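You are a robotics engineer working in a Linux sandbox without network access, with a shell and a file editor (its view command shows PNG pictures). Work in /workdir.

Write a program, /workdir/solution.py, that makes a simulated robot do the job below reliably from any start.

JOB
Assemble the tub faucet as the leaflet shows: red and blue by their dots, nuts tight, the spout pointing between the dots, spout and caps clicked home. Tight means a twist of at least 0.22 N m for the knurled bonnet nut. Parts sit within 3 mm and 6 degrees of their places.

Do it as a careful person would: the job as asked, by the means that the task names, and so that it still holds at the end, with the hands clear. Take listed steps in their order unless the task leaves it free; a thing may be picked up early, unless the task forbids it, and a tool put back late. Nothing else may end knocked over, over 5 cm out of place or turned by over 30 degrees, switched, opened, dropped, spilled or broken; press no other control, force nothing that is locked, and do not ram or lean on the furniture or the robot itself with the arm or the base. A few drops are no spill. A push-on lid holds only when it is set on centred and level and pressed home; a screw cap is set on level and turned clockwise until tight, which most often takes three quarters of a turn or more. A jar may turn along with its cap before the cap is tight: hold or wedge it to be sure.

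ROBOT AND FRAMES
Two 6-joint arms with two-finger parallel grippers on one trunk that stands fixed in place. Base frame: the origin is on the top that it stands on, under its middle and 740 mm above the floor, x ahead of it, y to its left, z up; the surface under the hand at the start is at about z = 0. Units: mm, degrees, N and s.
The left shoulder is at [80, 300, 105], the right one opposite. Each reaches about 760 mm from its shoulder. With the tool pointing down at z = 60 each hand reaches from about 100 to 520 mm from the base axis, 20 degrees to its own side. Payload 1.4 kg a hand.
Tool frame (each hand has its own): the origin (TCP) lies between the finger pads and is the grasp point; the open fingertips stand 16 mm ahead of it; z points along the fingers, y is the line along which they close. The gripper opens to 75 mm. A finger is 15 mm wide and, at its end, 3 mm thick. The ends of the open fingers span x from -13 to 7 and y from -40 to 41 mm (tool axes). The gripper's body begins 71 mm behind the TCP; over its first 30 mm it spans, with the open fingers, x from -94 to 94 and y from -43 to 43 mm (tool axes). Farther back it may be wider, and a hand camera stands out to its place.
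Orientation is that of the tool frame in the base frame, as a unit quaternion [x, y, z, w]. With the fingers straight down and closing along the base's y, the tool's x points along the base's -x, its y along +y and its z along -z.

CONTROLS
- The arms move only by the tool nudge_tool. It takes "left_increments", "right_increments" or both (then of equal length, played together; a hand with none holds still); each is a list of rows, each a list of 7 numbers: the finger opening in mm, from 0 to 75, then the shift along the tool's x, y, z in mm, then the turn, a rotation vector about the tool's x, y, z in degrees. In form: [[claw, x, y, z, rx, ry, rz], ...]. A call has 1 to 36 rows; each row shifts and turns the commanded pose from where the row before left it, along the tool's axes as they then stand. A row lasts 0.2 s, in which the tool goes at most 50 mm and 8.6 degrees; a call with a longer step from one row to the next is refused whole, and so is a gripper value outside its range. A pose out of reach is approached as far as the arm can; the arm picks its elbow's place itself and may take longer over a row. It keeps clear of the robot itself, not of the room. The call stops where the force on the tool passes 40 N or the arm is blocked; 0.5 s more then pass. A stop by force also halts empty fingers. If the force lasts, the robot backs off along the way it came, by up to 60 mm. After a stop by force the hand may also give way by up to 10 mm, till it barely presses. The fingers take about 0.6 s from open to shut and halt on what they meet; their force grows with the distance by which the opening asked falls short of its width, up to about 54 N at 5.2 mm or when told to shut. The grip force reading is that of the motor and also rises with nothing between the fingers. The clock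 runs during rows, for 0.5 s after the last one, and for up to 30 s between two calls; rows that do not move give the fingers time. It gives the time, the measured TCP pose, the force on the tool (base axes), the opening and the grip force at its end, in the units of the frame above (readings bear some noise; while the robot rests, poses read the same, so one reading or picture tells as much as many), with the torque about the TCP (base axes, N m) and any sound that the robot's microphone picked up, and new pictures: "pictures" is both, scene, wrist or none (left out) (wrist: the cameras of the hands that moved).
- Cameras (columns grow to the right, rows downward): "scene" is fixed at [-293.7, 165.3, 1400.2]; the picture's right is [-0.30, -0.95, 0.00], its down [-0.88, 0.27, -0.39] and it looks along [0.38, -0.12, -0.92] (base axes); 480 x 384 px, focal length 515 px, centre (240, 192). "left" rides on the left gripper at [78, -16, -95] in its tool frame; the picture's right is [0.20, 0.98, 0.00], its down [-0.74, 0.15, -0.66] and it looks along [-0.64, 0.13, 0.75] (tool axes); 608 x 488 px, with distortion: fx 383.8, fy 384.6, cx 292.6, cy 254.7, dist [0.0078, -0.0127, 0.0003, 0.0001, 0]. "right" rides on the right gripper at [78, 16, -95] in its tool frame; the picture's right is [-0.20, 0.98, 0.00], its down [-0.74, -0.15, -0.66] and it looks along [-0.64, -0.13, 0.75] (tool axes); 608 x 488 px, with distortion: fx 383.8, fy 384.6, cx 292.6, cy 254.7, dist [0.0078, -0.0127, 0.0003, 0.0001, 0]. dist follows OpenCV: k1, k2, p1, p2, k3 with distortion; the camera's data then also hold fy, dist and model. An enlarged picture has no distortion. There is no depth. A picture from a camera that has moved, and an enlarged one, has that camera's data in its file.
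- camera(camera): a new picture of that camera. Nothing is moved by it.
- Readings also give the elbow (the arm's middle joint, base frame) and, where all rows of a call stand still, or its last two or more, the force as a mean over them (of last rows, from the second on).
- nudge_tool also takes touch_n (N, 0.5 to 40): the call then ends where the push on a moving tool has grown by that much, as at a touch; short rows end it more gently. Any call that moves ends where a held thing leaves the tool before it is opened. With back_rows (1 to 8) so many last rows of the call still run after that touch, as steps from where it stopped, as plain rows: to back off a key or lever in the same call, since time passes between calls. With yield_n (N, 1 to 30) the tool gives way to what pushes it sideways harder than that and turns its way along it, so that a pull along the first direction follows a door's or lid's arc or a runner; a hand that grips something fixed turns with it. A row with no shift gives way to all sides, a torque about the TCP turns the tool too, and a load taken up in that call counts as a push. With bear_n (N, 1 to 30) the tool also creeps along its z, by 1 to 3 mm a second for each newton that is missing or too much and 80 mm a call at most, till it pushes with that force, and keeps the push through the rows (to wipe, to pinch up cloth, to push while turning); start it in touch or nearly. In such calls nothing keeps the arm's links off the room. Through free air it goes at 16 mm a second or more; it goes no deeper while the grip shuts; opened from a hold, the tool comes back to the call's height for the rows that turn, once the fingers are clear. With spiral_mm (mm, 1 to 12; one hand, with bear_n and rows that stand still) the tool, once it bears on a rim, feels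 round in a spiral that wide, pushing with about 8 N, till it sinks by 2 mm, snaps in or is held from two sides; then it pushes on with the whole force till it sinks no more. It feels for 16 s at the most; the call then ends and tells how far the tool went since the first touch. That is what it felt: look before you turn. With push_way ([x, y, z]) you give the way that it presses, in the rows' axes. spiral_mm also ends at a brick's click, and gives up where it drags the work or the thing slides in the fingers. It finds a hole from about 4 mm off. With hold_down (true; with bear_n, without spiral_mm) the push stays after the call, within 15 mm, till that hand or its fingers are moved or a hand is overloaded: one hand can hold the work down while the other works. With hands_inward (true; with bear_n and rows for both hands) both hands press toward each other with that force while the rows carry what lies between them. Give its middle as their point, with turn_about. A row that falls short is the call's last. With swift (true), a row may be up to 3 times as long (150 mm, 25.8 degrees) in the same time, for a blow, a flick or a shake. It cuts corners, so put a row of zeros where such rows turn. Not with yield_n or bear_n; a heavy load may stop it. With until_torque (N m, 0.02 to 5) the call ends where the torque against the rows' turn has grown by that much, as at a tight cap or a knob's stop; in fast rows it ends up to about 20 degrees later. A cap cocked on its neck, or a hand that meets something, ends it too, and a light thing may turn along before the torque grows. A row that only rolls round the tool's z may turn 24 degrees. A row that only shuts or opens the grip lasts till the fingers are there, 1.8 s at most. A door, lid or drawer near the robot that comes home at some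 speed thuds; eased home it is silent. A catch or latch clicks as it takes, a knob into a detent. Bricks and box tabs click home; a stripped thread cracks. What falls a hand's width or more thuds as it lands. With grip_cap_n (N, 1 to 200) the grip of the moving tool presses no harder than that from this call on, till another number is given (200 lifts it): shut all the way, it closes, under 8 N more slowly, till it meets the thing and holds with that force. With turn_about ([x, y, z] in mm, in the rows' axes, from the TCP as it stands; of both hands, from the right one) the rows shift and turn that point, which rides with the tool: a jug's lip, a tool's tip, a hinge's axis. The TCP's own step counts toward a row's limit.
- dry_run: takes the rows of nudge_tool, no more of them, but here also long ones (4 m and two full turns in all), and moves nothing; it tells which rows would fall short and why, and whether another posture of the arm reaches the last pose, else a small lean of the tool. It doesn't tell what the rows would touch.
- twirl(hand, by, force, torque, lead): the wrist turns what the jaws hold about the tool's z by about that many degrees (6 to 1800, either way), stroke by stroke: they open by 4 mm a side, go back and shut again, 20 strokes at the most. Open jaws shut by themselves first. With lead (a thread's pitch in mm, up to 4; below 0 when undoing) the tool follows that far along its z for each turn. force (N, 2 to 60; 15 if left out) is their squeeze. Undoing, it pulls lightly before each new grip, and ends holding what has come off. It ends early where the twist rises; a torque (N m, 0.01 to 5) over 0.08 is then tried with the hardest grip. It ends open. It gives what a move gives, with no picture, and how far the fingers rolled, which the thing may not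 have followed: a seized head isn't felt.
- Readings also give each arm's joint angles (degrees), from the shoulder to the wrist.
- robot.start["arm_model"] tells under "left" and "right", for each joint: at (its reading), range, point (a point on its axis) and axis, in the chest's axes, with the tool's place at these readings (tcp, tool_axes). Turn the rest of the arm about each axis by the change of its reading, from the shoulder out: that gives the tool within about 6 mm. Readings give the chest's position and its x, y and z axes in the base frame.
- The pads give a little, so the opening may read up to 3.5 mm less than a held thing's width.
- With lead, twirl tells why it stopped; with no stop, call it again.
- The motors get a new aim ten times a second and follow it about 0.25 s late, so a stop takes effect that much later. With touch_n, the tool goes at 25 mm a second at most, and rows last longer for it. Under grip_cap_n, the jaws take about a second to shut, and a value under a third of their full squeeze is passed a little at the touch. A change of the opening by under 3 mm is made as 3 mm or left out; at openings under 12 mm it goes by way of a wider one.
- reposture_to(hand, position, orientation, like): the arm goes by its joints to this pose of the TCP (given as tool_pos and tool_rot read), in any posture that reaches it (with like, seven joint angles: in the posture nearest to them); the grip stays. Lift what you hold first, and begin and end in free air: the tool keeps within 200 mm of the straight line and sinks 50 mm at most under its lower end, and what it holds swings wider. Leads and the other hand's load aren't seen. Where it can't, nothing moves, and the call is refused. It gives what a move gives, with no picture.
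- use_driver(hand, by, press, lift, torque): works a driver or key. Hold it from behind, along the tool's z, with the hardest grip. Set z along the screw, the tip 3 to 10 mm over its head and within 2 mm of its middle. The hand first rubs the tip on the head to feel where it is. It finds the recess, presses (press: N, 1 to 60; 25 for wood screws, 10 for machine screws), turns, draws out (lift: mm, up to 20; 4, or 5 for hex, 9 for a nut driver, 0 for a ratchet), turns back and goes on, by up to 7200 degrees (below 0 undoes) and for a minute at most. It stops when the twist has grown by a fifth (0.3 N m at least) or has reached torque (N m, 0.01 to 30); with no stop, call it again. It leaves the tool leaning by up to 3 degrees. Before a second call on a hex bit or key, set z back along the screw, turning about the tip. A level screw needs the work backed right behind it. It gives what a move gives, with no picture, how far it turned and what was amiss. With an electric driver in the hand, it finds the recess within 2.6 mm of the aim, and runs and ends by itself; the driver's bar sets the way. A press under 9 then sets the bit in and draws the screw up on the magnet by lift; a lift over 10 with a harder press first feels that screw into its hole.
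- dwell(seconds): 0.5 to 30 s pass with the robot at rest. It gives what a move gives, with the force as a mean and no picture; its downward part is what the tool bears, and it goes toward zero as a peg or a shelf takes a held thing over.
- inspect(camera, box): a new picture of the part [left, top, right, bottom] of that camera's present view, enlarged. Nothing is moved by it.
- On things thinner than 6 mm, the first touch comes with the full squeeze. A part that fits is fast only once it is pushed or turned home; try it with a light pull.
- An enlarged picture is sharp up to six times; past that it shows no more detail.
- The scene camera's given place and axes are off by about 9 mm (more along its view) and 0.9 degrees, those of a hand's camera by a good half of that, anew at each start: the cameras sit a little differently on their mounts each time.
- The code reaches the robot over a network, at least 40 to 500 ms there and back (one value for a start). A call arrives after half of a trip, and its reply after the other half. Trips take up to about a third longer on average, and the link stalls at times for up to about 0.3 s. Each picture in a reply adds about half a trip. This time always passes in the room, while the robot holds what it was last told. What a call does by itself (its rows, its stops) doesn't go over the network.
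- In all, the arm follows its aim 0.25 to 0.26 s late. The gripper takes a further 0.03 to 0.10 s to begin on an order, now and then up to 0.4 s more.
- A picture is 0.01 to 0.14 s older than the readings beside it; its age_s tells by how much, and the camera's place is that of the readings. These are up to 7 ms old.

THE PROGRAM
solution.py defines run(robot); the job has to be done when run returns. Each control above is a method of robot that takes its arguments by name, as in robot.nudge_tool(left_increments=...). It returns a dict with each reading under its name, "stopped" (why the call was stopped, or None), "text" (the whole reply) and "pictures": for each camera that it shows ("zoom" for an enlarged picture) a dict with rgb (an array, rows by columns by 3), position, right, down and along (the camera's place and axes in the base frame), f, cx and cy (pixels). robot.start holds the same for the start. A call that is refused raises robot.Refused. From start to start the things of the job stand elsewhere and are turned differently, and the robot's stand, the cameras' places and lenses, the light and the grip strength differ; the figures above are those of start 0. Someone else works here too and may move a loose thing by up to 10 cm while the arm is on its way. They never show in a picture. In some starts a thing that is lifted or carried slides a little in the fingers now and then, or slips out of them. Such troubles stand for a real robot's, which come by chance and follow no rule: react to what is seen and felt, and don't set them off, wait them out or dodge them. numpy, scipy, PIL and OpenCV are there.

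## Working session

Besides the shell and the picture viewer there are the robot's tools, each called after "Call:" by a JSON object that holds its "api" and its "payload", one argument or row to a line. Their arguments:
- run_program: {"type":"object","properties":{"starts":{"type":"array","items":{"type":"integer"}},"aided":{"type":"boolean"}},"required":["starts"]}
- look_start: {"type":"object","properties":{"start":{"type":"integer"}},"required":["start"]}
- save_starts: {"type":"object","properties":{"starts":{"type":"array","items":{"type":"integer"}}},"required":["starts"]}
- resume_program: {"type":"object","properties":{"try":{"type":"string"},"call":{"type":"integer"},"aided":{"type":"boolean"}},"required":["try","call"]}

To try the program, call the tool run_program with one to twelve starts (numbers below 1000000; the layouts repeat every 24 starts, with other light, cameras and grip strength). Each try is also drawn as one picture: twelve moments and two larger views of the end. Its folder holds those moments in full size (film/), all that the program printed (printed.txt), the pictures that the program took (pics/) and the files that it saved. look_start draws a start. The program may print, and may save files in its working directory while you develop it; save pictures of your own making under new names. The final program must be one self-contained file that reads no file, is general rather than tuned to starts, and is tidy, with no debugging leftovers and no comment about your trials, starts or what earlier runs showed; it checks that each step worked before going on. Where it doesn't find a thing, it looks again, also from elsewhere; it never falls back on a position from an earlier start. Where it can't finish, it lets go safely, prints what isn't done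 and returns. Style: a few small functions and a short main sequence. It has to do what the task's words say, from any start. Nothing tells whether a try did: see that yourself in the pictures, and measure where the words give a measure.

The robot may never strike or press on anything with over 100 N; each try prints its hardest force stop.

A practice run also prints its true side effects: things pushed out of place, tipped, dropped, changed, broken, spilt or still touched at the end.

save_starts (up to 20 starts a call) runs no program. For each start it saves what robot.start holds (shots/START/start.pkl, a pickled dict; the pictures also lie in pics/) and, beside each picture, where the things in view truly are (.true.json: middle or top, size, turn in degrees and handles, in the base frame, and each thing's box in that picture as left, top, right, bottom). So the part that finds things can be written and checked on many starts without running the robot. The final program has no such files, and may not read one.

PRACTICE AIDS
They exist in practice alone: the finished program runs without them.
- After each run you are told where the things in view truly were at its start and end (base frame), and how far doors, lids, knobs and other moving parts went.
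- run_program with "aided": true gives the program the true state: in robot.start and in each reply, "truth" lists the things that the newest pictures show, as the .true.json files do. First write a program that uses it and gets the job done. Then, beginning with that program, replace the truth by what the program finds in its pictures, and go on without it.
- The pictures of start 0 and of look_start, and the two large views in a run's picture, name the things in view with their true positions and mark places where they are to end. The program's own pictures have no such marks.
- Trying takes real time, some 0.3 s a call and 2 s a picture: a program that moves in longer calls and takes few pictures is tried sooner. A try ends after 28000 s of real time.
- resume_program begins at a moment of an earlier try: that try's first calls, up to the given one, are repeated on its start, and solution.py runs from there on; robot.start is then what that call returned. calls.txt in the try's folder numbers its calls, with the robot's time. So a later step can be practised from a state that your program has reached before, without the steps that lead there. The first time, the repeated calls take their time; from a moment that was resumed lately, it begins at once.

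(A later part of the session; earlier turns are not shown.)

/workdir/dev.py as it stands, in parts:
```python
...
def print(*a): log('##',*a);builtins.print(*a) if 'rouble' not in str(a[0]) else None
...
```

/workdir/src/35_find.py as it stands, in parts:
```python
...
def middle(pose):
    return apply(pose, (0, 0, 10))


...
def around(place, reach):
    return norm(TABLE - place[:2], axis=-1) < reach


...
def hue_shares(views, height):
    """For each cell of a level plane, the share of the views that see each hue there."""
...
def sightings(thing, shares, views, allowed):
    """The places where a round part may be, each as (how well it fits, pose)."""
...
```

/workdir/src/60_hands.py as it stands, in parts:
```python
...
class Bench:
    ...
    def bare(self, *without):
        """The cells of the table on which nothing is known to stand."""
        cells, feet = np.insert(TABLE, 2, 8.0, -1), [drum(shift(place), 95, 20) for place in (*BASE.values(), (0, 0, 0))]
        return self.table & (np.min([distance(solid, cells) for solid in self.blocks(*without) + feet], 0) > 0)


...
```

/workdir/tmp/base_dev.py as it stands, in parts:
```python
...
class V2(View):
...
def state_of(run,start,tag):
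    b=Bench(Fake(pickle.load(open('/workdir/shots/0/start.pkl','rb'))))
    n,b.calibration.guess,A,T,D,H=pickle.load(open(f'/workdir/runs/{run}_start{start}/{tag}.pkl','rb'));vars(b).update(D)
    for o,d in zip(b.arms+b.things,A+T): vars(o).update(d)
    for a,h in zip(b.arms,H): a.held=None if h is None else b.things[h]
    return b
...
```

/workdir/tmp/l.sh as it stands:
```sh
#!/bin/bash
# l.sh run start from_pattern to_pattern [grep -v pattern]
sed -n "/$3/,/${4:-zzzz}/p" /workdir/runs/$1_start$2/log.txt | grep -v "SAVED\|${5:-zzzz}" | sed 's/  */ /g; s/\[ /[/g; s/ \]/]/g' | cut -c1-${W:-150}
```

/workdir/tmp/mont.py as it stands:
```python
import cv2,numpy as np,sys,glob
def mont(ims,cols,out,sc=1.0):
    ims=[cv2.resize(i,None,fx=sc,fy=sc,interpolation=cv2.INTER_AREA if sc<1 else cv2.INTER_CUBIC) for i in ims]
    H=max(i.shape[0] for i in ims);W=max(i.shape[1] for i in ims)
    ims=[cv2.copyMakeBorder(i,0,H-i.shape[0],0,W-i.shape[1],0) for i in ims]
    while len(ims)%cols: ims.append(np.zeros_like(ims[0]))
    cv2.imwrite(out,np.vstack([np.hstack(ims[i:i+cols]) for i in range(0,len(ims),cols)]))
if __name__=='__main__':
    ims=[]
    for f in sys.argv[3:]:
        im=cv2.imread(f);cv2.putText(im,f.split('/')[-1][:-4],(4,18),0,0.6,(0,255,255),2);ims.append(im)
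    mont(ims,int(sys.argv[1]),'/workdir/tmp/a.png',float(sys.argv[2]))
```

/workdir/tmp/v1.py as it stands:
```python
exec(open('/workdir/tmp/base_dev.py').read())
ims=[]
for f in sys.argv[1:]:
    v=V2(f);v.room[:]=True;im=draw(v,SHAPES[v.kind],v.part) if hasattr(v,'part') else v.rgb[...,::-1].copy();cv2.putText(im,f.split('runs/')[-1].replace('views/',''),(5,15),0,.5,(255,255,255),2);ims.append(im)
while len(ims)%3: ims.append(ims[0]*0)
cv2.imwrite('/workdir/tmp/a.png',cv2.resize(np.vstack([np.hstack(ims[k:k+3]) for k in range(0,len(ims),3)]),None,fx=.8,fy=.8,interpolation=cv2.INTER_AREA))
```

```bash
cd /workdir && cat src/30_survey.py; sed -n 1,140p src/65_search.py; cat tmp/base_dev.py
```

```text
# ---------------------------------------------------------------- survey and self-calibration

SURVEY = np.array([[20, -5, 80, 83, 0, 30], [48, -38, 102, 81, 7, 84], [14, -39, 113, 77, -38, 89],
                   [-4, -6, 97, 83, -47, 96], [0, 7, 70, 82, -37, 90], [-64, -37, 106, 81, -47, 103],
                   [25, -30, 105, 70, 10, -20], [46, -5, 105, 73, 67, -89], [17, -25, 96, 81, 43, -106],
                   [11, -20, 118, 80, 51, -103], [-22, -14, 95, 81, 44, -112]], float)


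def keypoints(view):
    sift = cv2.SIFT_create(900, contrastThreshold=0.012, enable_precise_upscale=True)
    points, marks = sift.detectAndCompute(cv2.cvtColor(view.rgb, cv2.COLOR_RGB2GRAY), hand_mask(view, 25).astype(np.uint8))
    if len(points) < 2:
        return np.zeros((2, 3)), np.zeros((2, 128), np.float32)
    return view.rays([p.pt for p in points]) @ view.pose[:3, :3], np.sqrt(marks / marks.sum(1, keepdims=True))


def crossings(poses, first, second, rays_a, rays_b):
    """Where matched rays come closest, by what angle (degrees) they miss, and how unsure that place is."""
    a, b = np.einsum("nij,nj->ni", poses[first, :3, :3], rays_a), np.einsum("nij,nj->ni", poses[second, :3, :3], rays_b)
    eye, line = poses[first, :3, 3], poses[second, :3, 3] - poses[first, :3, 3]
    across = np.cross(a, b)
    sine = np.maximum(norm(across, axis=1), 1e-3)
    far_a, far_b = [(np.cross(line, ray) * across).sum(1) / sine ** 2 for ray in (b, a)]
    points = eye + (a * far_a[:, None] + line + b * far_b[:, None]) / 2
    far = np.hypot(far_a, far_b) + 1e-6
    miss = np.degrees((line * across).sum(1) / sine / far)
    return points, np.where(np.minimum(far_a, far_b) > 60, miss, 20.0), np.radians(far / sine)


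class Calibration:
    """Finds the arms' joint offsets, footings and camera mounts from spots seen in two pictures."""

    SPREAD = np.array([0.35, 0.6, 2.7, 1.5, 2.0, 6, 5, 7, 0.35, 0.3, 0.3, 0.7, 0.7, 0.7, 0.17, 0.17, 0.13])

    def __init__(self, arms):
        self.arms, self.views, self.marks, self.matches = arms, [], [], []
        self.guess = np.zeros(2 * len(self.SPREAD))

    def add(self, view):
        """Matches a view with the earlier ones. A match holds both views' numbers, both rays and a weight."""
        rays, marks = keypoints(view)
        for k, (old_rays, old_marks) in enumerate(self.marks):
            apart = np.sqrt(np.maximum(2 - 2 * marks @ old_marks.T, 0))
            twin, two = apart.argmin(1), np.partition(apart, 1, axis=1)
            keep = np.flatnonzero((two[:, 0] < 0.72 * two[:, 1]) & (apart.argmin(0)[twin] == np.arange(len(twin))))
            keep = keep[np.argsort(two[keep, 0])[:50]] if len(keep) >= 6 else []
            self.matches += [(len(self.views), k, rays[n], old_rays[twin[n]], min(1.0, np.sqrt(20 / len(keep)))) for n in keep]
        self.views.append(view)
        self.marks.append((rays, marks))

    def cameras(self, guess):
        poses = np.zeros((len(self.views), 4, 4))
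        for arm, values in zip(self.arms, np.split(guess, 2) * self.SPREAD):
            arm.adjust(values)
            mine = [k for k, view in enumerate(self.views) if view.arm is arm]
            poses[mine] = arm.pose_at(np.array([self.views[k].bent for k in mine])) @ arm.mount
        return poses

    def solve(self, scales):
        """Refines the guess, taking misses of up to about these angles as good; returns the good spots."""
        *rays, weights = [np.array(column) for column in zip(*self.matches)]

        def misfit(guess, levels):
            points, miss, unsure = crossings(self.cameras(guess), *rays)
            return np.r_[miss, np.nan_to_num((points[:, 2] - levels) / unsure)]

        for scale in scales:
            points, miss, unsure = crossings(self.cameras(self.guess), *rays)
            good, levels = (abs(miss) < 2 * scale) & (unsure < 25), np.full(len(miss), np.nan)
            for height in (0.0, BOARD, DECK) if scale < 0.2 else ():
                levels[good & (abs(points[:, 2] - height) < 3)] = height
            now = misfit(self.guess, levels)
            slopes = np.array([misfit(self.guess + 1e-4 * step, levels) - now for step in np.eye(len(self.guess))]) / 1e-4
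            start = self.guess.copy()
            for _ in range(6):
                trust = (np.tile(weights, 2) / (2 * scale) / (1 + ((now + (self.guess - start) @ slopes) / scale) ** 2 / 4)) ** 2
                self.guess = start - np.linalg.solve(slopes * trust @ slopes.T + np.eye(len(start)), slopes * trust @ now + start)
        points, miss, unsure = crossings(self.cameras(self.guess), *rays)
        for view in self.views:
            view.place()
        return points[(abs(miss) < 2 * scale) & (unsure < 25)]

    def begin(self, views):
        for view in views:
            self.add(view)
        return self.solve((3.0, 2.0, 1.0, 0.5, 0.25, 0.15, 0.1, 0.08))


def move_both(arms, postures, **options):
    rows = max(arm.count(arm.aim, posture) for arm, posture in zip(arms, postures))
    return play({arm: list(np.linspace(arm.aim, posture, rows + 1)[1:]) + [posture] * 2
                 for arm, posture in zip(arms, postures)}, **options)


def survey(arms):
    """Raises both hands and looks over the whole table from above."""
    move_both(arms, [arm.q + [0, -15, 0, -4, 0, 0] for arm in arms])
    for arm in arms:
        arm.resync(arm.aim)
        arm.opening = 0.0
    views = []
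    for posture in SURVEY:
        reply = move_both(arms, [posture * MIRROR[arm.hand] for arm in arms], pictures="wrist")
        views += [arm.view(reply["pictures"][arm.hand]) for arm in arms]
    return views
# ---------------------------------------------------------------- looking for things


def assign(bench, things, views, within=True):
    """Gives each of these round parts its own place, so that they fit the views best on the whole."""
    shares = {level: hue_shares(views, level) for level in {thing.level for thing in things}}
    allowed, places, seen, options = bench.bare(*things) & within, [], {}, {}
    for row, thing in enumerate(things):
        if (thing.kind, thing.hues) not in seen:
            seen[thing.kind, thing.hues] = sightings(thing, shares[thing.level], views, allowed)
        for rated, pose in seen[thing.kind, thing.hues]:
            column = next((k for k, place in enumerate(places) if norm(place - middle(pose)) < 28), len(places))
            places[column:column + 1] = [middle(pose)]
            options[row, column] = best([(rated, pose), options.get((row, column), (0.0, None))])
    worth = np.full((len(things), len(places) + len(things)), 0.08)
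    for cell, (rated, _) in options.items():
        worth[cell] = max(rated, 0.08)
    for thing, cell in zip(things, zip(*linear_sum_assignment(np.sqrt(worth), maximize=True))):
        thing.rated, thing.pose = options[cell] if worth[cell] > 0.08 else (0.0, None)


def find_spout(bench, views, within=True):
    """Finds the holder and the spout on it."""
    holder, spout = bench.holder, bench.spout
    rated, pose = find_board(holder, views, bench.bare(holder, spout, *bench.loose()) & within)
    if holder.pose is None or rated > 0.2:
        holder.rated, holder.pose = rated, pose
    seat = holder.pose @ shift(SEAT)
    near = nearest_views(views, apply(seat, (0, -60, 80)), 5)
    spout.rated, spout.pose = best([settle(spout, seat @ spin(2, turn), near, (3, 2, 1.5, 1)) for turn in range(-9, 10, 3)])


def find_on_post(bench):
    """Measures how the spout sits on the post, where it tips forward a little and may have swung round."""
    spout, seat = bench.spout, goal_of(bench, bench.spout)
    views = look_at(bench, apply(spout.pose, (0, -40, 60)), 4, 270, 35)
    guesses = seat @ spin(2, np.arange(0, 360, 4.0)) @ shift(1.5 * UP) @ spin(0, 4)
    spout.rated, spout.pose = best([settle(spout, guess, views, (4, 2.5, 1.5, 1), (1.5, 1.5, 1, 2, 2, 3)) for guess in guesses])


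def search_spout(bench):
    spout, holder = bench.spout, bench.holder
    spout.pose = spout.last
    if is_near(spout.last, goal_of(bench, spout)):
        find_on_post(bench)
    else:
        bench.fixed.append(drum(holder.pose, 190, 140))
        views = [view for far in (290, 400) for view in look_at(bench, holder.pose[:3, 3] + 60 * UP, 3, far)]
        bench.fixed.pop()
        find_spout(bench, views, around(holder.pose[:3, 3], 260))
    if spout.rated < 0.2:
        spout.pose = None


def find_all(bench, views):
    bench.plate.rated, bench.plate.pose = find_board(bench.plate, views, bench.bare(*bench.things))
    redness = dot_redness(bench.plate.pose, views)
    bench.valves = dict(zip(("red", "blue") if redness[0] > redness[1] else ("blue", "red"), (-VALVE, VALVE)))
    find_spout(bench, views)
    assign(bench, bench.loose(), views)


def take_stock(bench, views, spots):
    for arm in bench.arms:
        arm.tint = table_tint([view for view in views if view.arm is arm])
    for view in views:
        view.hues = hues(view)
    bench.table = table_top(views)
    if (spots[:, 2] > DECK + 15).sum() > 25:
        foot, width = leaflet_pose(spots)
        bench.fixed.append(block(foot @ shift((0, LEAFLET[1] / 2, 0)), (width,) + LEAFLET[1:]))
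    find_all(bench, views)


def look_closer(bench):
    """Close pictures of the holder, the plate and all doubtful parts; till then the spout may be anywhere on its holder."""
    bench.fixed.append(drum(bench.holder.pose, 105, 140))
    views = look_at(bench, bench.holder.pose[:3, 3] + 95 * UP, 3, 290)
    for arm in bench.arms:
        views += study_plate(bench, arm)
    doubtful = [middle(thing.pose) for thing in bench.loose() if 0 < thing.rated < 0.25]
    for place in sorted(doubtful, key=lambda place: place[1]):
        if sum(norm(view.eye - place) < 330 for view in nearest_views(views, place)) < 2:
            views += look_at(bench, place, 2)
    bench.fixed.pop()
    return views


def find_things(bench):
    views = survey(bench.arms)
    take_stock(bench, views, bench.calibration.begin(views))
    for view in look_closer(bench):
        bench.calibration.add(view)
    bench.calibration.solve((0.4, 0.2, 0.12, 0.08))
    find_all(bench, bench.calibration.views)
    if any(thing.pose is None for thing in bench.loose()):
        assign(bench, bench.loose(), bench.calibration.views + sweep(bench))


def find_plate_again(bench):
    """Looks whether the plate has been moved, with all that is on it."""
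    plate, on_it = bench.plate, [thing for thing in bench.parts if thing.mounted and thing.pose is not None]
    views = look_at(bench, apply(plate.pose, (0, 0, DECK)), 3, 370)
    kept = settle(plate, plate.pose, views)
    rated, pose = best([kept, find_board(plate, views, bench.bare(plate, *on_it) & around(middle(plate.pose), 320))])
    pose = pose @ spin(2, 180 * (pose[:3, 0] @ plate.pose[:3, 0] < 0))
    if rated > 0.25 and norm(step_between(plate.pose, pose)) > 3:
        for thing in on_it + [plate]:
            thing.pose = pose @ inv(plate.pose) @ thing.pose
    bench.doubt = False


def sweep(bench):
    """Close pictures of the whole table."""
    places = [(x, y, 0) for y in (-500, -250, 0, 250, 500) for x in (130, 380, 630)]
    return [view for place in places if (bench.bare() & around(np.array(place), 60)).any()
            for view in look_at(bench, np.array(place), 2, 300)]


def search_round(bench, thing):
    """Looks first near where the part was, then all over the table."""
    views = []
    for reach in (130, 260) if thing.last is not None else ():
        views += look_at(bench, middle(thing.last) * [1, 1, 0], 3, 180 + reach)
        assign(bench, [thing], views, around(middle(thing.last), reach))
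        if thing.rated > 0.15:
            return
    assign(bench, bench.loose(), views + sweep(bench))


def search(bench, thing):
    """Looks for a part that is not where it was."""
    if thing is bench.spout:
        search_spout(bench)
    else:
        search_round(bench, thing)
    if thing.pose is None:
        raise Trouble(f"the {thing.name} is not to be found")
import os,glob,sys
os.environ['OMP_NUM_THREADS']='1';os.environ['OPENBLAS_NUM_THREADS']='1'
import pickle,time,json
for _f in sorted(glob.glob('/workdir/src/*.py')): exec(compile(open(_f).read(),_f,'exec'))
np.set_printoptions(precision=2,suppress=True,linewidth=170)
sys.path.insert(0,'/workdir/tmp')
from mont import mont
class Fake:
    def __init__(s,start): s.start=start
def load_survey(run):
    start,out=pickle.load(open(f'/workdir/runs/{run}/survey.pkl','rb'))
    rb=Fake(start);arms=[Arm(rb,h) for h in BASE];views=[];truth={};arms[0].other,arms[1].other=arms[::-1]
    for t in start.get('truth',[]): truth[(t['name'],tuple(t['centre']))]=t
    for aims,r in out:
        for t in r.get('truth',[]): truth[(t['name'],tuple(t['centre']))]=t
        for a in arms: a.aim=aims[a.hand];a.note(r)
        for a in arms: views.append(a.view(r['pictures'][a.hand]))
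    return arms,views,list(truth.values())
def load_dense(run,arms):
    _,V=pickle.load(open(f'/workdir/runs/{run}/views.pkl','rb'));views=[]
    for h,aim,r in V:
        a=[x for x in arms if x.hand==h][0];a.aim=aim;a.note(r);views.append(a.view(r['pictures'][h]))
    return views
RUNS=(0,1,3,5,6,8,11,13,17,20,22,23)
KIND={'valve cartridge':'cartridge','valve cover':'cover','crystal knob':'knob','spout flange':'flange','knurled bonnet nut':'nut','index cap':'cap','diverter button':'button','arched spout':'spout','spout holder':'holder','faucet deck plate':'plate'}
def true_pose(t):
    T=shift(np.array(t['centre'])*[1,1,0])@spin(2,t['yaw'])
    return T@shift(SEAT) if t['name']=='arched spout' else T
def calibrated(s,fresh=False):
    arms,views,truth=load_survey(f'008_start{s}');c=Calibration(arms);f=f'/workdir/tmp/cal{s}.pkl'
    if fresh or not os.path.exists(f):
        spots=c.begin(views);pickle.dump((c.guess,c.matches,c.marks,spots),open(f,'wb'))
    else:
        c.views=views;c.guess,c.matches,c.marks,spots=pickle.load(open(f,'rb'));c.cameras(c.guess)
        for v in views: v.place()
    return c,spots,truth
def draw(v,shape,pose,im=None,sc=1):
    im=cv2.resize(v.rgb[...,::-1],None,fx=sc,fy=sc,interpolation=cv2.INTER_CUBIC) if im is None else im
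    for p in outline(shape,pose,v)[1]: cv2.circle(im,tuple(((p+.5)*sc-.5).round().astype(int)),1 if sc>1 else 0,(0,255,255),-1)
    return im
def load_close(s,arms):
    import re
    L=[l for l in open(f'/workdir/runs/010_start{s}/log.txt') if not l.startswith(' ')]
    F=sorted(glob.glob(f'/workdir/runs/010_start{s}/pics/*_zoom.png'));views=[]
    for l,f in zip(L,F):
        h='left' if ' left ' in l else 'right';a=[x for x in arms if x.hand==h][0]
        aim,d,_=[np.array(x.split(),float) for x in re.findall(r'\[(.*?)\]',l)]
        n=int(f.split('/')[-1][:3])-1;f=f'/workdir/runs/010_start{s}/pics/{n:03d}_{h}'
        p=json.load(open(f+'.json'));p['rgb']=cv2.imread(f+'.png')[...,::-1];a.aim=aim;a.width=75.;views.append(a.view(p));views[-1].name=l.split(h)[0].strip()
    return views
def rigid(A,B):
    a,b=A.mean(0),B.mean(0);H=(A-a).T@(B-b);T=spin(2,np.degrees(np.arctan2(H[0,1]-H[1,0],H[0,0]+H[1,1])));T[:2,3]=(b-apply(T,a))[:2];return T
def align(views,truth):
    P=[t for t in truth if KIND.get(t['name']) in('cap','nut','cover','flange','button','cartridge','knob') and not t['tilt']]
    T=np.eye(4)
    for r in(16,0,0):
        out=[]
        for t in P:
            S=SHAPES[KIND[t['name']]];p0=T@true_pose(t);vs=sorted([v for v in views if v.shows(v.project(p0[:3,3]))],key=lambda v:norm(v.eye-p0[:3,3]))[:7]
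            if r and KIND[t['name']] not in('cap','nut','cartridge'): continue
            b=max(((rating(a),p) for x in np.arange(-r,r+1,16) for y in np.arange(-r,r+1,16) for p,a in[fit(S,shift([x,y,0])@p0,vs,[10,10,6,0,0,0],(12,9,6,4,2,1.5,1))]),key=lambda t:t[0])
            out.append((t,b[1],b[0],len(vs)))
        A=np.array([true_pose(o[0])[:3,3] for o in out]);B=np.array([o[1][:3,3] for o in out]);k=np.array([o[2]>.25 for o in out])
        for lim in(12,6,4):
            T=rigid(A[k],B[k]);e=B-apply(T,A);k2=k&(norm(e[:,:2],axis=1)<lim);k=k2 if k2.sum()>2 else k
    return T,out,e
_view=Arm.view
def _v(self,picture):
    v=_view(self,picture);v.q=backward(self.hand,picture_pose(picture)@inv(self.given_mount));v.sign=self.aim-v.q;return v
Arm.view=_v
def all_truth(s):
    T={}
    for f in glob.glob(f'/workdir/shots/{s}/pics/*.true.json'):
        for t in json.load(open(f))['things']: T[(t['name'],tuple(t['centre']))]=t
    if s in RUNS:
        st,out=pickle.load(open(f'/workdir/runs/008_start{s}/survey.pkl','rb'))
        for _,r in out:
            for t in r.get('truth',[]): T[(t['name'],tuple(t['centre']))]=t
    return list(T.values())
def run_views(run,pkl='found'):
    rb=Fake(pickle.load(open('/workdir/shots/0/start.pkl','rb')));b=Bench(rb)
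    n,b.calibration.guess,A,T,b.fixed,H=pickle.load(open(f'/workdir/runs/{run}/{pkl}.pkl','rb'))
    for o,d in zip(b.arms+b.things,A+T): vars(o).update(d)
    def get(f,width=60.):
        f=f if '/' in f else f'/workdir/runs/{run}/pics/{f}'
        p=json.load(open(f+'.json'));p['rgb']=cv2.imread(f+'.png')[...,::-1];a=b.arms['right' in f.split('/')[-1]]
        a.aim=backward(a.hand,picture_pose(p)@inv(a.given_mount));a.width=width;v=a.view(p);v.hues=hues(v);v.name=f.split('/')[-1];return v
    return b,get,[f[:-4] for f in sorted(glob.glob(f'/workdir/runs/{run}/pics/*t.png'))]
def crop(v,c,r=80,sc=4,shape=None,pose=None):
    im=cv2.resize(v.rgb[...,::-1],None,fx=sc,fy=sc,interpolation=cv2.INTER_CUBIC)
    if shape is not None: im=draw(v,shape,pose,im,sc)
    x,y=(v.project(c)*sc).astype(int);im=cv2.copyMakeBorder(im,*[r*sc]*4,0);return im[y:y+2*r*sc,x:x+2*r*sc]
class V2(View):
    def __init__(s,f):
        d=pickle.load(open(f,'rb'));s.body=[];vars(s).update(d);s.rgb=cv2.imdecode(d['png'],1);s.room=hand_mask(s,3,False)
        s.arm=type('A',(),{'tint':d['tint']});s.hues=hues(s)
def state_of(run,start,tag):
    b=Bench(Fake(pickle.load(open('/workdir/shots/0/start.pkl','rb'))))
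    n,b.calibration.guess,A,T,D,H=pickle.load(open(f'/workdir/runs/{run}_start{start}/{tag}.pkl','rb'));vars(b).update(D)
    for o,d in zip(b.arms+b.things,A+T): vars(o).update(d)
    for a,h in zip(b.arms,H): a.held=None if h is None else b.things[h]
    return b
def lean_of(g): return round(float(np.degrees(np.arctan2(-g[2,0],-g[2,2]))))
```

```bash
cd /workdir && cat > tmp/c1.py <<'E'
exec(open('/workdir/tmp/base_dev.py').read())
b=state_of('027',21,'find_things');print((b.calibration.guess.reshape(2,-1)).round(1))
th=[t for t in b.things if t.name=='red cover'][0]
for f in ('0503','0554'):
    v=V2(f'/workdir/runs/027_start21/views/{f}_rest_cover.pkl');print('bent',v.bent,'eye',v.eye)
    seen=sightings(th,hue_shares([v],th.level),[v],b.bare(th)&around(middle(v.part),45))
    print([(round(r,2),p[:3,3]) for r,p in seen],v.part[:3,3],[t['centre'] for t in v.truth if 'cover' in t['name']])
E
python3 tmp/c1.py; sed -n 1,150p src/25_shapes.py | sed -n '/^def outline/,$p'
```

```text
[[ 0.7 -0.6  0.1 -0.1  0.7  0.2  0.8 -1.4 -0.4 -0.8 -0.6  1.2  0.3  1.  -0.6  0.   1.6]
 [ 1.  -0.6 -1.8  0.2  0.8 -0.7  0.9  0.  -0.  -0.3 -0.4 -1.2 -0.3  1.2  0.5  1.5  0.6]]
bent [ 0.12 50.6  43.88 75.83 -1.12 -2.59] eye [ 435.19 -281.32  150.16]
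[(np.float64(0.38), array([ 542.99, -293.42,    1.18]))] [ 549.03 -299.21    0.63] [[526.0, -157.0, 21.0], [549.0, -299.0, 21.0]]
bent [ 0.24 51.89 41.2  76.51  0.32 -1.21] eye [ 440.51 -279.46  150.24]
[(np.float64(0.34), array([ 542.51, -292.72,    1.27]))] [ 549.65 -299.63    0.11] [[526.0, -157.0, 21.0], [549.0, -299.0, 21.0]]
def outline(shape, pose, view):
    """The edges that a view shows of a shape: their middles, their pixels, normals there, and weights."""
    toward = apply(inv(pose), view.eye) - shape[:, :3]
    first, second = (toward * shape[:, 6:9]).sum(1) > 0, (toward * shape[:, 9:12]).sum(1) > 0
    shown = shape[((first != second) & (shape[:, 12] > 0)) | (first & second & (shape[:, 13] > 0))]
    if shape is SHAPES["spout"]:
        shown = shown[~behind_arch(shown[:, :3], apply(inv(pose), view.eye))]
    pixels, ends = [view.project(apply(pose, shown[:, :3] + k * shown[:, 3:6])) for k in (0, 0.1)]
    keep = view.shows(pixels) & (norm(ends - pixels, axis=1) > 0.03)
    along = (ends - pixels)[keep]
    return shown[keep, :3], pixels[keep], unit(along[:, ::-1] * [1, -1]), np.minimum(norm(along, axis=1) * 2.5, 1.0)


def edges_near(view, pixels, normals, reach):
    """How far along each normal the likeliest edge lies (pixels), and how clear it is (0 to 1)."""
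    steps = np.arange(-int(reach) - 3, int(reach) + 4)
    line = pixels[:, None] + normals[:, None] * steps[:, None]
    sideways = (normals[:, ::-1] * [1, -1])[:, None]
    colours = sum(view.sample(line + side * sideways) for side in (-1, 0, 1)) / 3
    tones = np.sqrt(colours + 10) @ TONES.T
    slope = norm(tones[:, 2:] - tones[:, :-2], axis=2)
    before, here, after = slope[:, :-2], slope[:, 1:-1], slope[:, 2:]
    clear = (here >= before) * (here > after) * here ** 2 / (here ** 2 + 0.15 ** 2)
    peak = np.arange(len(pixels)), (clear * here ** 0.25 * np.exp(-(steps[2:-2] / reach) ** 2)).argmax(1)
    between = (after - before)[peak] / np.maximum(2 * (2 * here - before - after)[peak], 1e-4)
    return steps[2:-2][peak[1]] + np.clip(between, -0.5, 0.5), clear[peak]


def fit(shape, pose, views, freedom, reaches=(6.0, 4.0, 2.5, 1.5, 1.0, 1.0), frame=None):
    """Shifts and turns a shape onto the edges in the views; returns its pose and how well each view agrees.

    freedom tells by how much (mm, degrees) it may be off along and about the axes of frame; reaches are in mm."""
    frame = pose if frame is None else frame
    tie, free = inv(frame) @ pose, np.flatnonzero(freedom)
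    stiff = np.diag(np.array(freedom, float)[free] ** -2.0)
    step, agreement = np.zeros(6), np.zeros((len(views), 2))
    for reach in reaches:
        pose = frame @ twist(step) @ tie
        nudged = np.array([frame @ twist(step + 0.1 * np.eye(6)[k]) @ tie for k in free])
        normal, pull = stiff.copy(), -stiff @ step[free]
        for k, view in enumerate(views):
            points, pixels, normals, weights = outline(shape, pose, view)
            if len(points) < 6:
                agreement[k] = 0
                continue
            span = max(1.5, reach * view.lens[0, 0] / norm(apply(pose, points.mean(0)) - view.eye))
            offsets, clear = edges_near(view, pixels, normals, span)
            slopes = ((view.project(apply(nudged, points)) - pixels) * normals).sum(-1) / 0.1
            agreeing = weights * clear / (1 + (1.5 * offsets / span) ** 2) ** 2
            agreement[k] = agreeing.sum(), weights.sum()
            trust = agreeing * min(1.0, 60 / weights.sum()) / (0.5 * span) ** 2
            normal += slopes * trust @ slopes.T
            pull += slopes * trust @ offsets
        step[free] += np.linalg.solve(normal, pull)
    return frame @ twist(step) @ tie, agreement


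def rating(agreement):
    return agreement[:, 0].sum() / (agreement[:, 1].sum() + 5)
```

```bash
cd /workdir && cat src/45_plan.py; W=190 tmp/l.sh 027 8 "STEP put_on_spout" "STEP retire" | head -70
```

```text
# ---------------------------------------------------------------- choosing arm and grip

# For each loose part: its width in the fingers, the height at which it is held, and how far that lies from their tips.
HOLDS = {"cartridge": (8, 44, 6), "nut": (39, 13, 8), "cover": (50, 22, 8), "knob": (44, 19, 11), "cap": (17, 7.5, 4),
         "flange": (53, 6, 4), "button": (16, 8, 5), "spout": (37, 0, 11)}
LEANS = np.array([0, 8, 16, 24, 32, 42, 52, 60, 68, 76, 88, -10, -20, -32, -45, -58, -74, -88.0])
HEADINGS = spin(2, np.arange(0, 360, 12.0))
SPOTS = np.array(list(itertools.product(range(130, 520, 20), range(-440, 441, 20), [0.0])))


def gap_for(thing):
    return min(75.0, HOLDS[thing.kind][0] + 24.0)


def is_gripped(arm, thing):
    return 10 < arm.width < 46 if thing.kind == "spout" else abs(arm.width - HOLDS[thing.kind][0]) < 4.5


def rise_over(thing):
    """How far the hand rises with a part that it has taken."""
    return {"cartridge": 60.0, "spout": 38.0}.get(thing.kind, 50.0)


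def is_lying(thing):
    return thing.kind == "cartridge" and thing.pose is not None and thing.pose[2, 2] < 0.5


def grips(thing):
    """The ways to hold a part as tool poses in its frame, and their costs; within a row only the heading differs."""
    width, height, tips = HOLDS[thing.kind]
    costs = (LEANS / 20) ** 2
    if thing.kind == "spout":
        places = np.array([shift(on_arch(bend)[:3, 3]) @ spin(2, side) for bend in (12, 25, 40, 55, 70, 90, 110, 130) for side in (90, 270)])
        sides = np.array([on_arch(bend) @ spin(2, side) for bend in (12, 25, 40, 55) for side in (0, 180)])
        poses = np.vstack([places[:, None] @ spin(1, 180 - LEANS) @ shift((0, 0, tips - 16)),
                           sides[:, None] @ spin(1, 180 - LEANS) @ shift((5, 0, -14))]).reshape(-1, 4, 4)
        balls = hand_balls("left", width + 8)
        gaps = [distance(solid, apply(poses, balls[:, :3])) - balls[:, 3] for solid in spout_solids(np.eye(4))]
        free = np.min(gaps, (0, 2)) > 2.5
        return poses[free, None], np.r_[np.tile(costs, len(places)), np.tile(costs + 10, len(sides))][free]
    leaning = spin(1, 180 - LEANS) @ shift((-2, 0, tips - 16))
    if thing.kind == "cartridge":
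        rows = [(z, k) for z in (35, height, 58, 73) for k in range(len(LEANS)) if z in (height, 58) or abs(LEANS[k]) > 40]
        return np.array([HEADINGS @ shift(z * UP) @ leaning[k] for z, k in rows]), np.array([costs[k] + abs(z - height) / 10 for z, k in rows])
    lowest = 2 + tips * np.cos(np.radians(LEANS)) + 5 * np.sin(np.radians(abs(LEANS)))
    return HEADINGS @ (shift(np.maximum(height, lowest)[:, None] * UP) @ leaning)[:, None], costs * (1 + 3 * (lowest > height + 1.5))


def leverage(thing, poses):
    """What it costs to push a part home with these grips; the spout tips if it is pushed far from its post."""
    ahead = -apply(poses, [(0, 0, 5)])[..., 0, 1] * (thing.kind == "spout")
    return np.where(ahead < 55, (ahead / 14) ** 2, np.inf)


def upward(poses):
    return UP


def slanting(poses):
    return UP - poses[..., :3, 2] * [1, 1, 0]


def off_arch(poses):
    """Fingers that have the spout's arch between them from its side leave it along the tool."""
    return np.where(abs(poses[..., 2:3, 1]) > 0.15, -poses[..., :3, 2], UP)


def exit_for(thing, pose, loaded=False):
    """The rule for the direction in which the tool comes to a part at this pose and leaves it."""
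    if thing.kind == "spout":
        return upward if loaded else off_arch
    return slanting if pose[2, 3] < 30 else upward


def backed_off(poses, rise, way_out=upward):
    return shift(rise * way_out(poses)) @ poses


def effort(arm, poses, rise, opening, blocks, way_out=upward, leeway=0.0):
    """What it costs the arm to come down to each pose from this far above; infinite where it can't."""
    q = arm.joints_for(np.array([backed_off(poses.reshape(-1, 4, 4), up, way_out) for up in (0, 8, (8 + rise) / 2, rise)]))
    room, costs = slack(q).min(0), np.full(q.shape[1], np.inf)
    can = room > 0.5
    for barred in arm.barred:
        can &= abs((q - barred) * [1, 1, 1, 1, 1, 0.4]).max(-1).min(0) > 4
    if can.any():
        gaps = clearance(arm, q[:, can].reshape(-1, 6), hand_balls(arm.hand, opening), blocks, 14.0).reshape(4, -1)
        gap, own = np.minimum(gaps[0] + 8, gaps[1:].min(0)), elbow_room(arm, q[:, can].reshape(-1, 6), opening).reshape(4, -1).min(0)
        strain = np.maximum(45 - q[0, can, 2], 0) / 8 + np.maximum(q[0, can, 2] - 130, 0) / 4 + (q[0, can, 5] / 110) ** 2
        squeeze = np.maximum(10 - gap, 0) ** 2 / 3 + np.maximum(8 - room[can], 0) ** 2 / 8 + np.maximum(22 - own, 0) ** 2 / 16
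        costs[can] = np.where((gaps[0] + leeway > 0.3) & (gap + leeway > 1.5) & (own > -8), strain + squeeze, np.inf)
    return costs.reshape(poses.shape[:-2])


def rests(bench, thing, goal):
    """Where a part can be set down and taken anew: bare places for a round one, its post at any heading for the spout."""
    blocks = bench.blocks(thing)
    if thing.kind == "spout":
        poses, points = goal @ HEADINGS, thing.shape[thing.shape[:, 2] > 45, :3][::20]
        return poses[np.min([distance(solid, apply(poses, points)) for solid in blocks], (0, 2)) > 12]
    gap = np.min([distance(solid, SPOTS + z * UP) for solid in bench.blocks() for z in (5, 60)], 0)
    inland = ndimage.binary_erosion(bench.table, iterations=20)[tuple(((SPOTS[:, :2] - TABLE[0, 0]) // CELL).astype(int).T)]
    reaches = np.array([norm(SPOTS - base, axis=1) for base in BASE.values()])
    chosen = []
    for far, count in ((reaches.max(0) - 420, 6), (abs(reaches[0] - 290), 8), (abs(reaches[1] - 290), 10)):
        for k in np.argsort(np.maximum(far, 0) + 3 * np.maximum(85 - gap, 0)):
            if gap[k] > 45 and inland[k] and len(chosen) < count and all(norm(SPOTS[k] - spot) > 50 for spot in chosen):
                chosen.append(SPOTS[k])
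    may_lie = is_lying(thing) or thing.kind == "cartridge" and thing.pose is None
    on_side = [lying(thing, spot, heading) for spot in chosen[6:] for heading in range(0, 360, 45) if may_lie]
    return np.reshape([shift(spot) for spot in chosen] + on_side, (-1, 4, 4))


def choices(bench, thing, goal, rise):
    """The ways to bring a part to a goal, cheapest first: their cost, the arm, its grip, and a rest on the way or None."""
    (poses, costs), others = grips(thing), bench.blocks(thing)

    def efforts(pose, lift, loaded=True):
        blocks, way_out = others if loaded else bench.blocks(), exit_for(thing, pose, loaded)
        return np.array([effort(arm, pose @ poses, lift, gap_for(thing), blocks, way_out) for arm in bench.arms])

    taking = efforts(thing.pose, rise_over(thing), False) + costs[:, None]
    last = efforts(goal, rise).min(2) + leverage(thing, poses[:, 0])
    after, via = last, np.full(last.shape, None)
    if (taking.min(2) + last).min() > 12:
        for rest in rests(bench, thing, goal):
            there = efforts(rest, rise_over(thing)).min(2)
            relayed = there + (there + costs + last).min() + 7
            for cell in zip(*np.nonzero(relayed < after)):
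                via[cell] = rest
            after = np.minimum(after, relayed)
    total = taking + after[..., None]
    cells = zip(*np.unravel_index(np.argsort(total, None)[:np.isfinite(total).sum()], total.shape))
    return [(total[hand, row, k], bench.arms[hand], poses[row, k], via[hand, row]) for hand, row, k in cells]


def odd_choices(bench, arm, thing, count=4000):
    """Grips for a part that is awkward to get at, found by varying the best ones at random; its way on is left open."""
    dice, pads = np.random.default_rng(0), shift((2, 0, 16 - HOLDS[thing.kind][2]))
    ways, spread = grips(thing)[0].reshape(-1, 4, 4), np.array([[6], [10], [20]] if is_lying(thing) else [[6], [3], [0]])
    ways = ways[(thing.pose @ ways)[:, 2, 2] < -0.4]
    for leeway, share in ((12, 1.0), (6, 0.6), (2, 0.3), (0, 0.15)):
        heading, lean, skew = dice.normal(size=(3, count)) * spread * share
        ways = spin(2, heading) @ dice.choice(ways, count) @ pads @ spin(1, lean) @ spin(2, skew) @ inv(pads)
        poses = thing.pose @ ways
        costs = effort(arm, poses, rise_over(thing), gap_for(thing), bench.blocks(), exit_for(thing, thing.pose), leeway)
        costs += 10 + 16 * (1 + poses[:, 2, 2]) + np.where(abs(ways[:, 2, 1]) < 0.65, 12 * ways[:, 2, 1] ** 2, np.inf)
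        kept = np.argsort(costs)[:min(100, np.isfinite(costs).sum())]
        ways = ways[kept]
        if not len(ways):
            break
    return [(cost, arm, way, None) for cost, way in zip(costs[kept], ways)]
STEP put_on_spout
 plan spout left lean 68.0 at [682.6 437.8 19.8] relay (array([284.2, 334.1]), 108.0)
 [698] settle 0.38 moved [0.3 1.5 -0.6] -0.3 err [1.1 1.5 -0.8] yaw -140.2 -140.0
 [716] looked at [334.9 365.9 175.2] ['r290', 'r229', 'r374', 'r230']
 [718] inhand 0.33 [342.2 388.7 209.2] tilt 13.8 tcp in part 63.9 w 22.0 err [0.2 5.7 -2.8] true tilt 11 yaw 145.6 145.0
 sight [283.6 334.7 56.9] moved [-0.5 0.6] aside [41.5 9.4] rated [0.31, 0.17, 0.16, 0.3, 0.2]
 ! 723 nudge_tool ['stops so far: 1, the hardest at 47 N', 'stopped in row 3 (left hand): the force on the tool passed its limit at 47 N (the readings are from after the stop); the commanded
 ! 724 reposture_to ['stops so far: 1, the hardest at 47 N']
## trouble: a move was stopped (stopped in row 3 (left hand): the force on the tool passed its limit at 47 N (the readings are from after the stop); the commanded pose is now the measured on
 ! 725 reposture_to ['stops so far: 1, the hardest at 47 N']
 ! 726 reposture_to ['stops so far: 1, the hardest at 47 N']
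 ! 727 nudge_tool ['stops so far: 1, the hardest at 47 N']
 ! 728 reposture_to ['stops so far: 1, the hardest at 47 N']
 ! 729 nudge_tool ['stops so far: 1, the hardest at 47 N']
 ! 731 nudge_tool ['stops so far: 1, the hardest at 47 N']
 ! 732 nudge_tool ['stops so far: 1, the hardest at 47 N']
 ! 734 nudge_tool ['stops so far: 1, the hardest at 47 N']
 ! 736 nudge_tool ['stops so far: 1, the hardest at 47 N']
 ! 737 nudge_tool ['stops so far: 1, the hardest at 47 N']
 [738] looked at [312.6 359. 155.7] ['r288', 'r292', 'r231', 'r371']
 ! 739 nudge_tool ['stops so far: 1, the hardest at 47 N']
 [739] inhand 0.20 [324.5 382.5 186.7] tilt 5.9 tcp in part 63.9 w 24.9 err [4.5 2.5 -13.3] true tilt 20 yaw 146.9 152.0
 sight [284.2 334.1 56.7] moved [0. 0.] aside [15.2 -0.8] rated [0.0, 0.0, 0.0, 0.0, 0.0]
 ! 740 nudge_tool ['stops so far: 1, the hardest at 47 N']
 ! 741 nudge_tool ['stops so far: 1, the hardest at 47 N']
 ! 742 nudge_tool ['stops so far: 1, the hardest at 47 N']
 ! 743 nudge_tool ['stops so far: 1, the hardest at 47 N']
 ! 744 nudge_tool ['stops so far: 2, the hardest at 48 N', 'stopped in row 3 (left hand): the force on the tool passed its limit at 48 N (the readings are from after the stop); the commanded
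 ! 745 reposture_to ['stops so far: 2, the hardest at 48 N']
## trouble: a move was stopped (stopped in row 3 (left hand): the force on the tool passed its limit at 48 N (the readings are from after the stop); the commanded pose is now the measured on
 ! 746 reposture_to ['stops so far: 2, the hardest at 48 N']
 ! 747 reposture_to ['stops so far: 2, the hardest at 48 N']
 ! 748 nudge_tool ['stops so far: 2, the hardest at 48 N']
 ! 749 reposture_to ['stops so far: 2, the hardest at 48 N']
 ! 750 nudge_tool ['stops so far: 2, the hardest at 48 N']
 ! 752 nudge_tool ['stops so far: 2, the hardest at 48 N']
 ! 753 nudge_tool ['stops so far: 2, the hardest at 48 N']
 ! 755 nudge_tool ['stops so far: 2, the hardest at 48 N']
 ! 757 nudge_tool ['stops so far: 2, the hardest at 48 N']
 ! 758 nudge_tool ['stops so far: 2, the hardest at 48 N']
 [759] looked at [314.2 356. 157.8] ['r289', 'r293', 'r229', 'r372']
 ! 760 nudge_tool ['stops so far: 2, the hardest at 48 N']
 [760] inhand 0.18 [325.9 379.8 188.7] tilt 6.6 tcp in part 63.9 w 23.8 err [4.9 1.8 -12.3] true tilt 19 yaw 146.6 155.0
 sight [284.2 334.1 56.7] moved [0. 0.] aside [17. -4.1] rated [0.0, 0.0, 0.0, 0.0, 0.0]
 ! 761 nudge_tool ['stops so far: 2, the hardest at 48 N']
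 ! 762 nudge_tool ['stops so far: 2, the hardest at 48 N']
 ! 763 nudge_tool ['stops so far: 2, the hardest at 48 N']
 ! 764 nudge_tool ['stops so far: 2, the hardest at 48 N']
 ! 765 nudge_tool ['stops so far: 3, the hardest at 48 N', 'stopped in row 2 (left hand): the force on the tool passed its limit at 46 N (the readings are from after the stop); the commanded
 ! 766 reposture_to ['stops so far: 3, the hardest at 48 N']
## trouble: a move was stopped (stopped in row 2 (left hand): the force on the tool passed its limit at 46 N (the readings are from after the stop); the commanded pose is now the measured on
 ! 767 reposture_to ['stops so far: 3, the hardest at 48 N']
 ! 768 reposture_to ['stops so far: 3, the hardest at 48 N']
 ! 769 nudge_tool ['stops so far: 3, the hardest at 48 N']
 ! 771 nudge_tool ['stops so far: 3, the hardest at 48 N']
 ! 773 nudge_tool ['stops so far: 3, the hardest at 48 N']
 [774] looked at [291.5 324.6 45.7] ['r370', 'r370', 'r369']
 ! 775 nudge_tool ['stops so far: 3, the hardest at 48 N']
 ! 776 nudge_tool ['stops so far: 3, the hardest at 48 N']
 ! 777 reposture_to ['stops so far: 3, the hardest at 48 N']
 ! 778 nudge_tool ['stops so far: 3, the hardest at 48 N']
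 ! 780 nudge_tool ['stops so far: 3, the hardest at 48 N']
 ! 781 nudge_tool ['stops so far: 3, the hardest at 48 N']
 ! 783 nudge_tool ['stops so far: 3, the hardest at 48 N']
 ! 785 nudge_tool ['stops so far: 3, the hardest at 48 N']
 ! 786 nudge_tool ['stops so far: 3, the hardest at 48 N']
 [787] looked at [313.5 354.4 158.3] ['r290', 'r292', 'r229', 'r371']
 ! 788 nudge_tool ['stops so far: 3, the hardest at 48 N']
 [788] inhand 0.19 [325.4 378.4 188.9] tilt 6.5 tcp in part 63.9 w 22.4 err [4.4 2.4 -11.1] true tilt 20 yaw 146.6 156.0
 sight [284.2 334.1 56.7] moved [0. 0.] aside [16.2 -5.8] rated [0.0, 0.0, 0.0, 0.0, 0.0]
```

View /workdir/runs/027_start8/film.png

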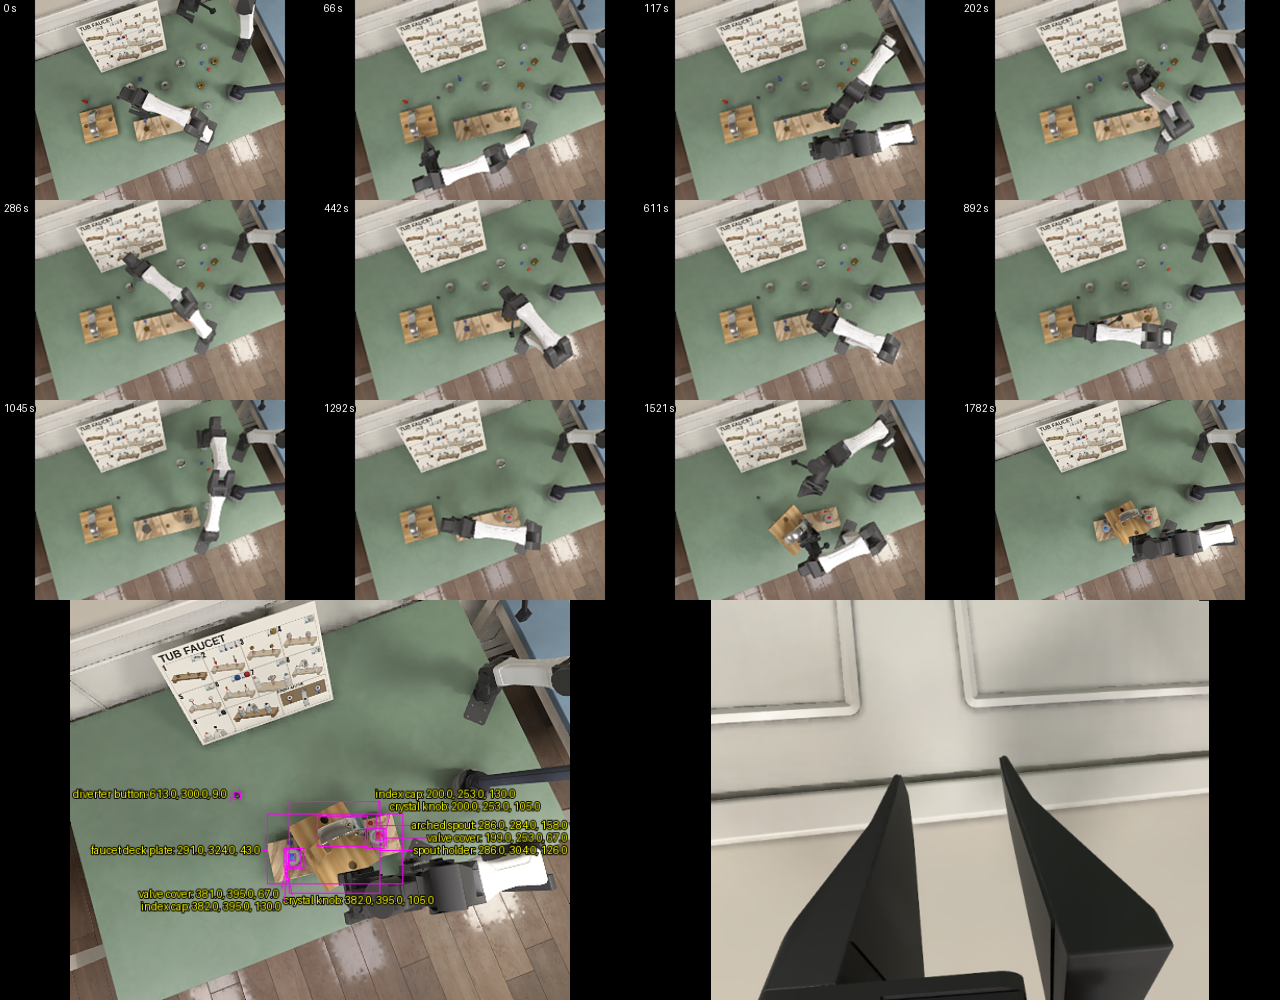

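```bash
cd /workdir && ls runs/027_start8/views | grep -i "spout" | head -8 | tr '\n' ' '; python3 tmp/v1.py runs/027_start8/views/0698_rest_spout.pkl runs/027_start8/views/0718_hold*_spout.pkl
```

```text
0698_rest_spout.pkl 0718_hold1_spout.pkl 0718_hold2_spout.pkl 0718_hold3_spout.pkl 0718_hold_spout.pkl 
```

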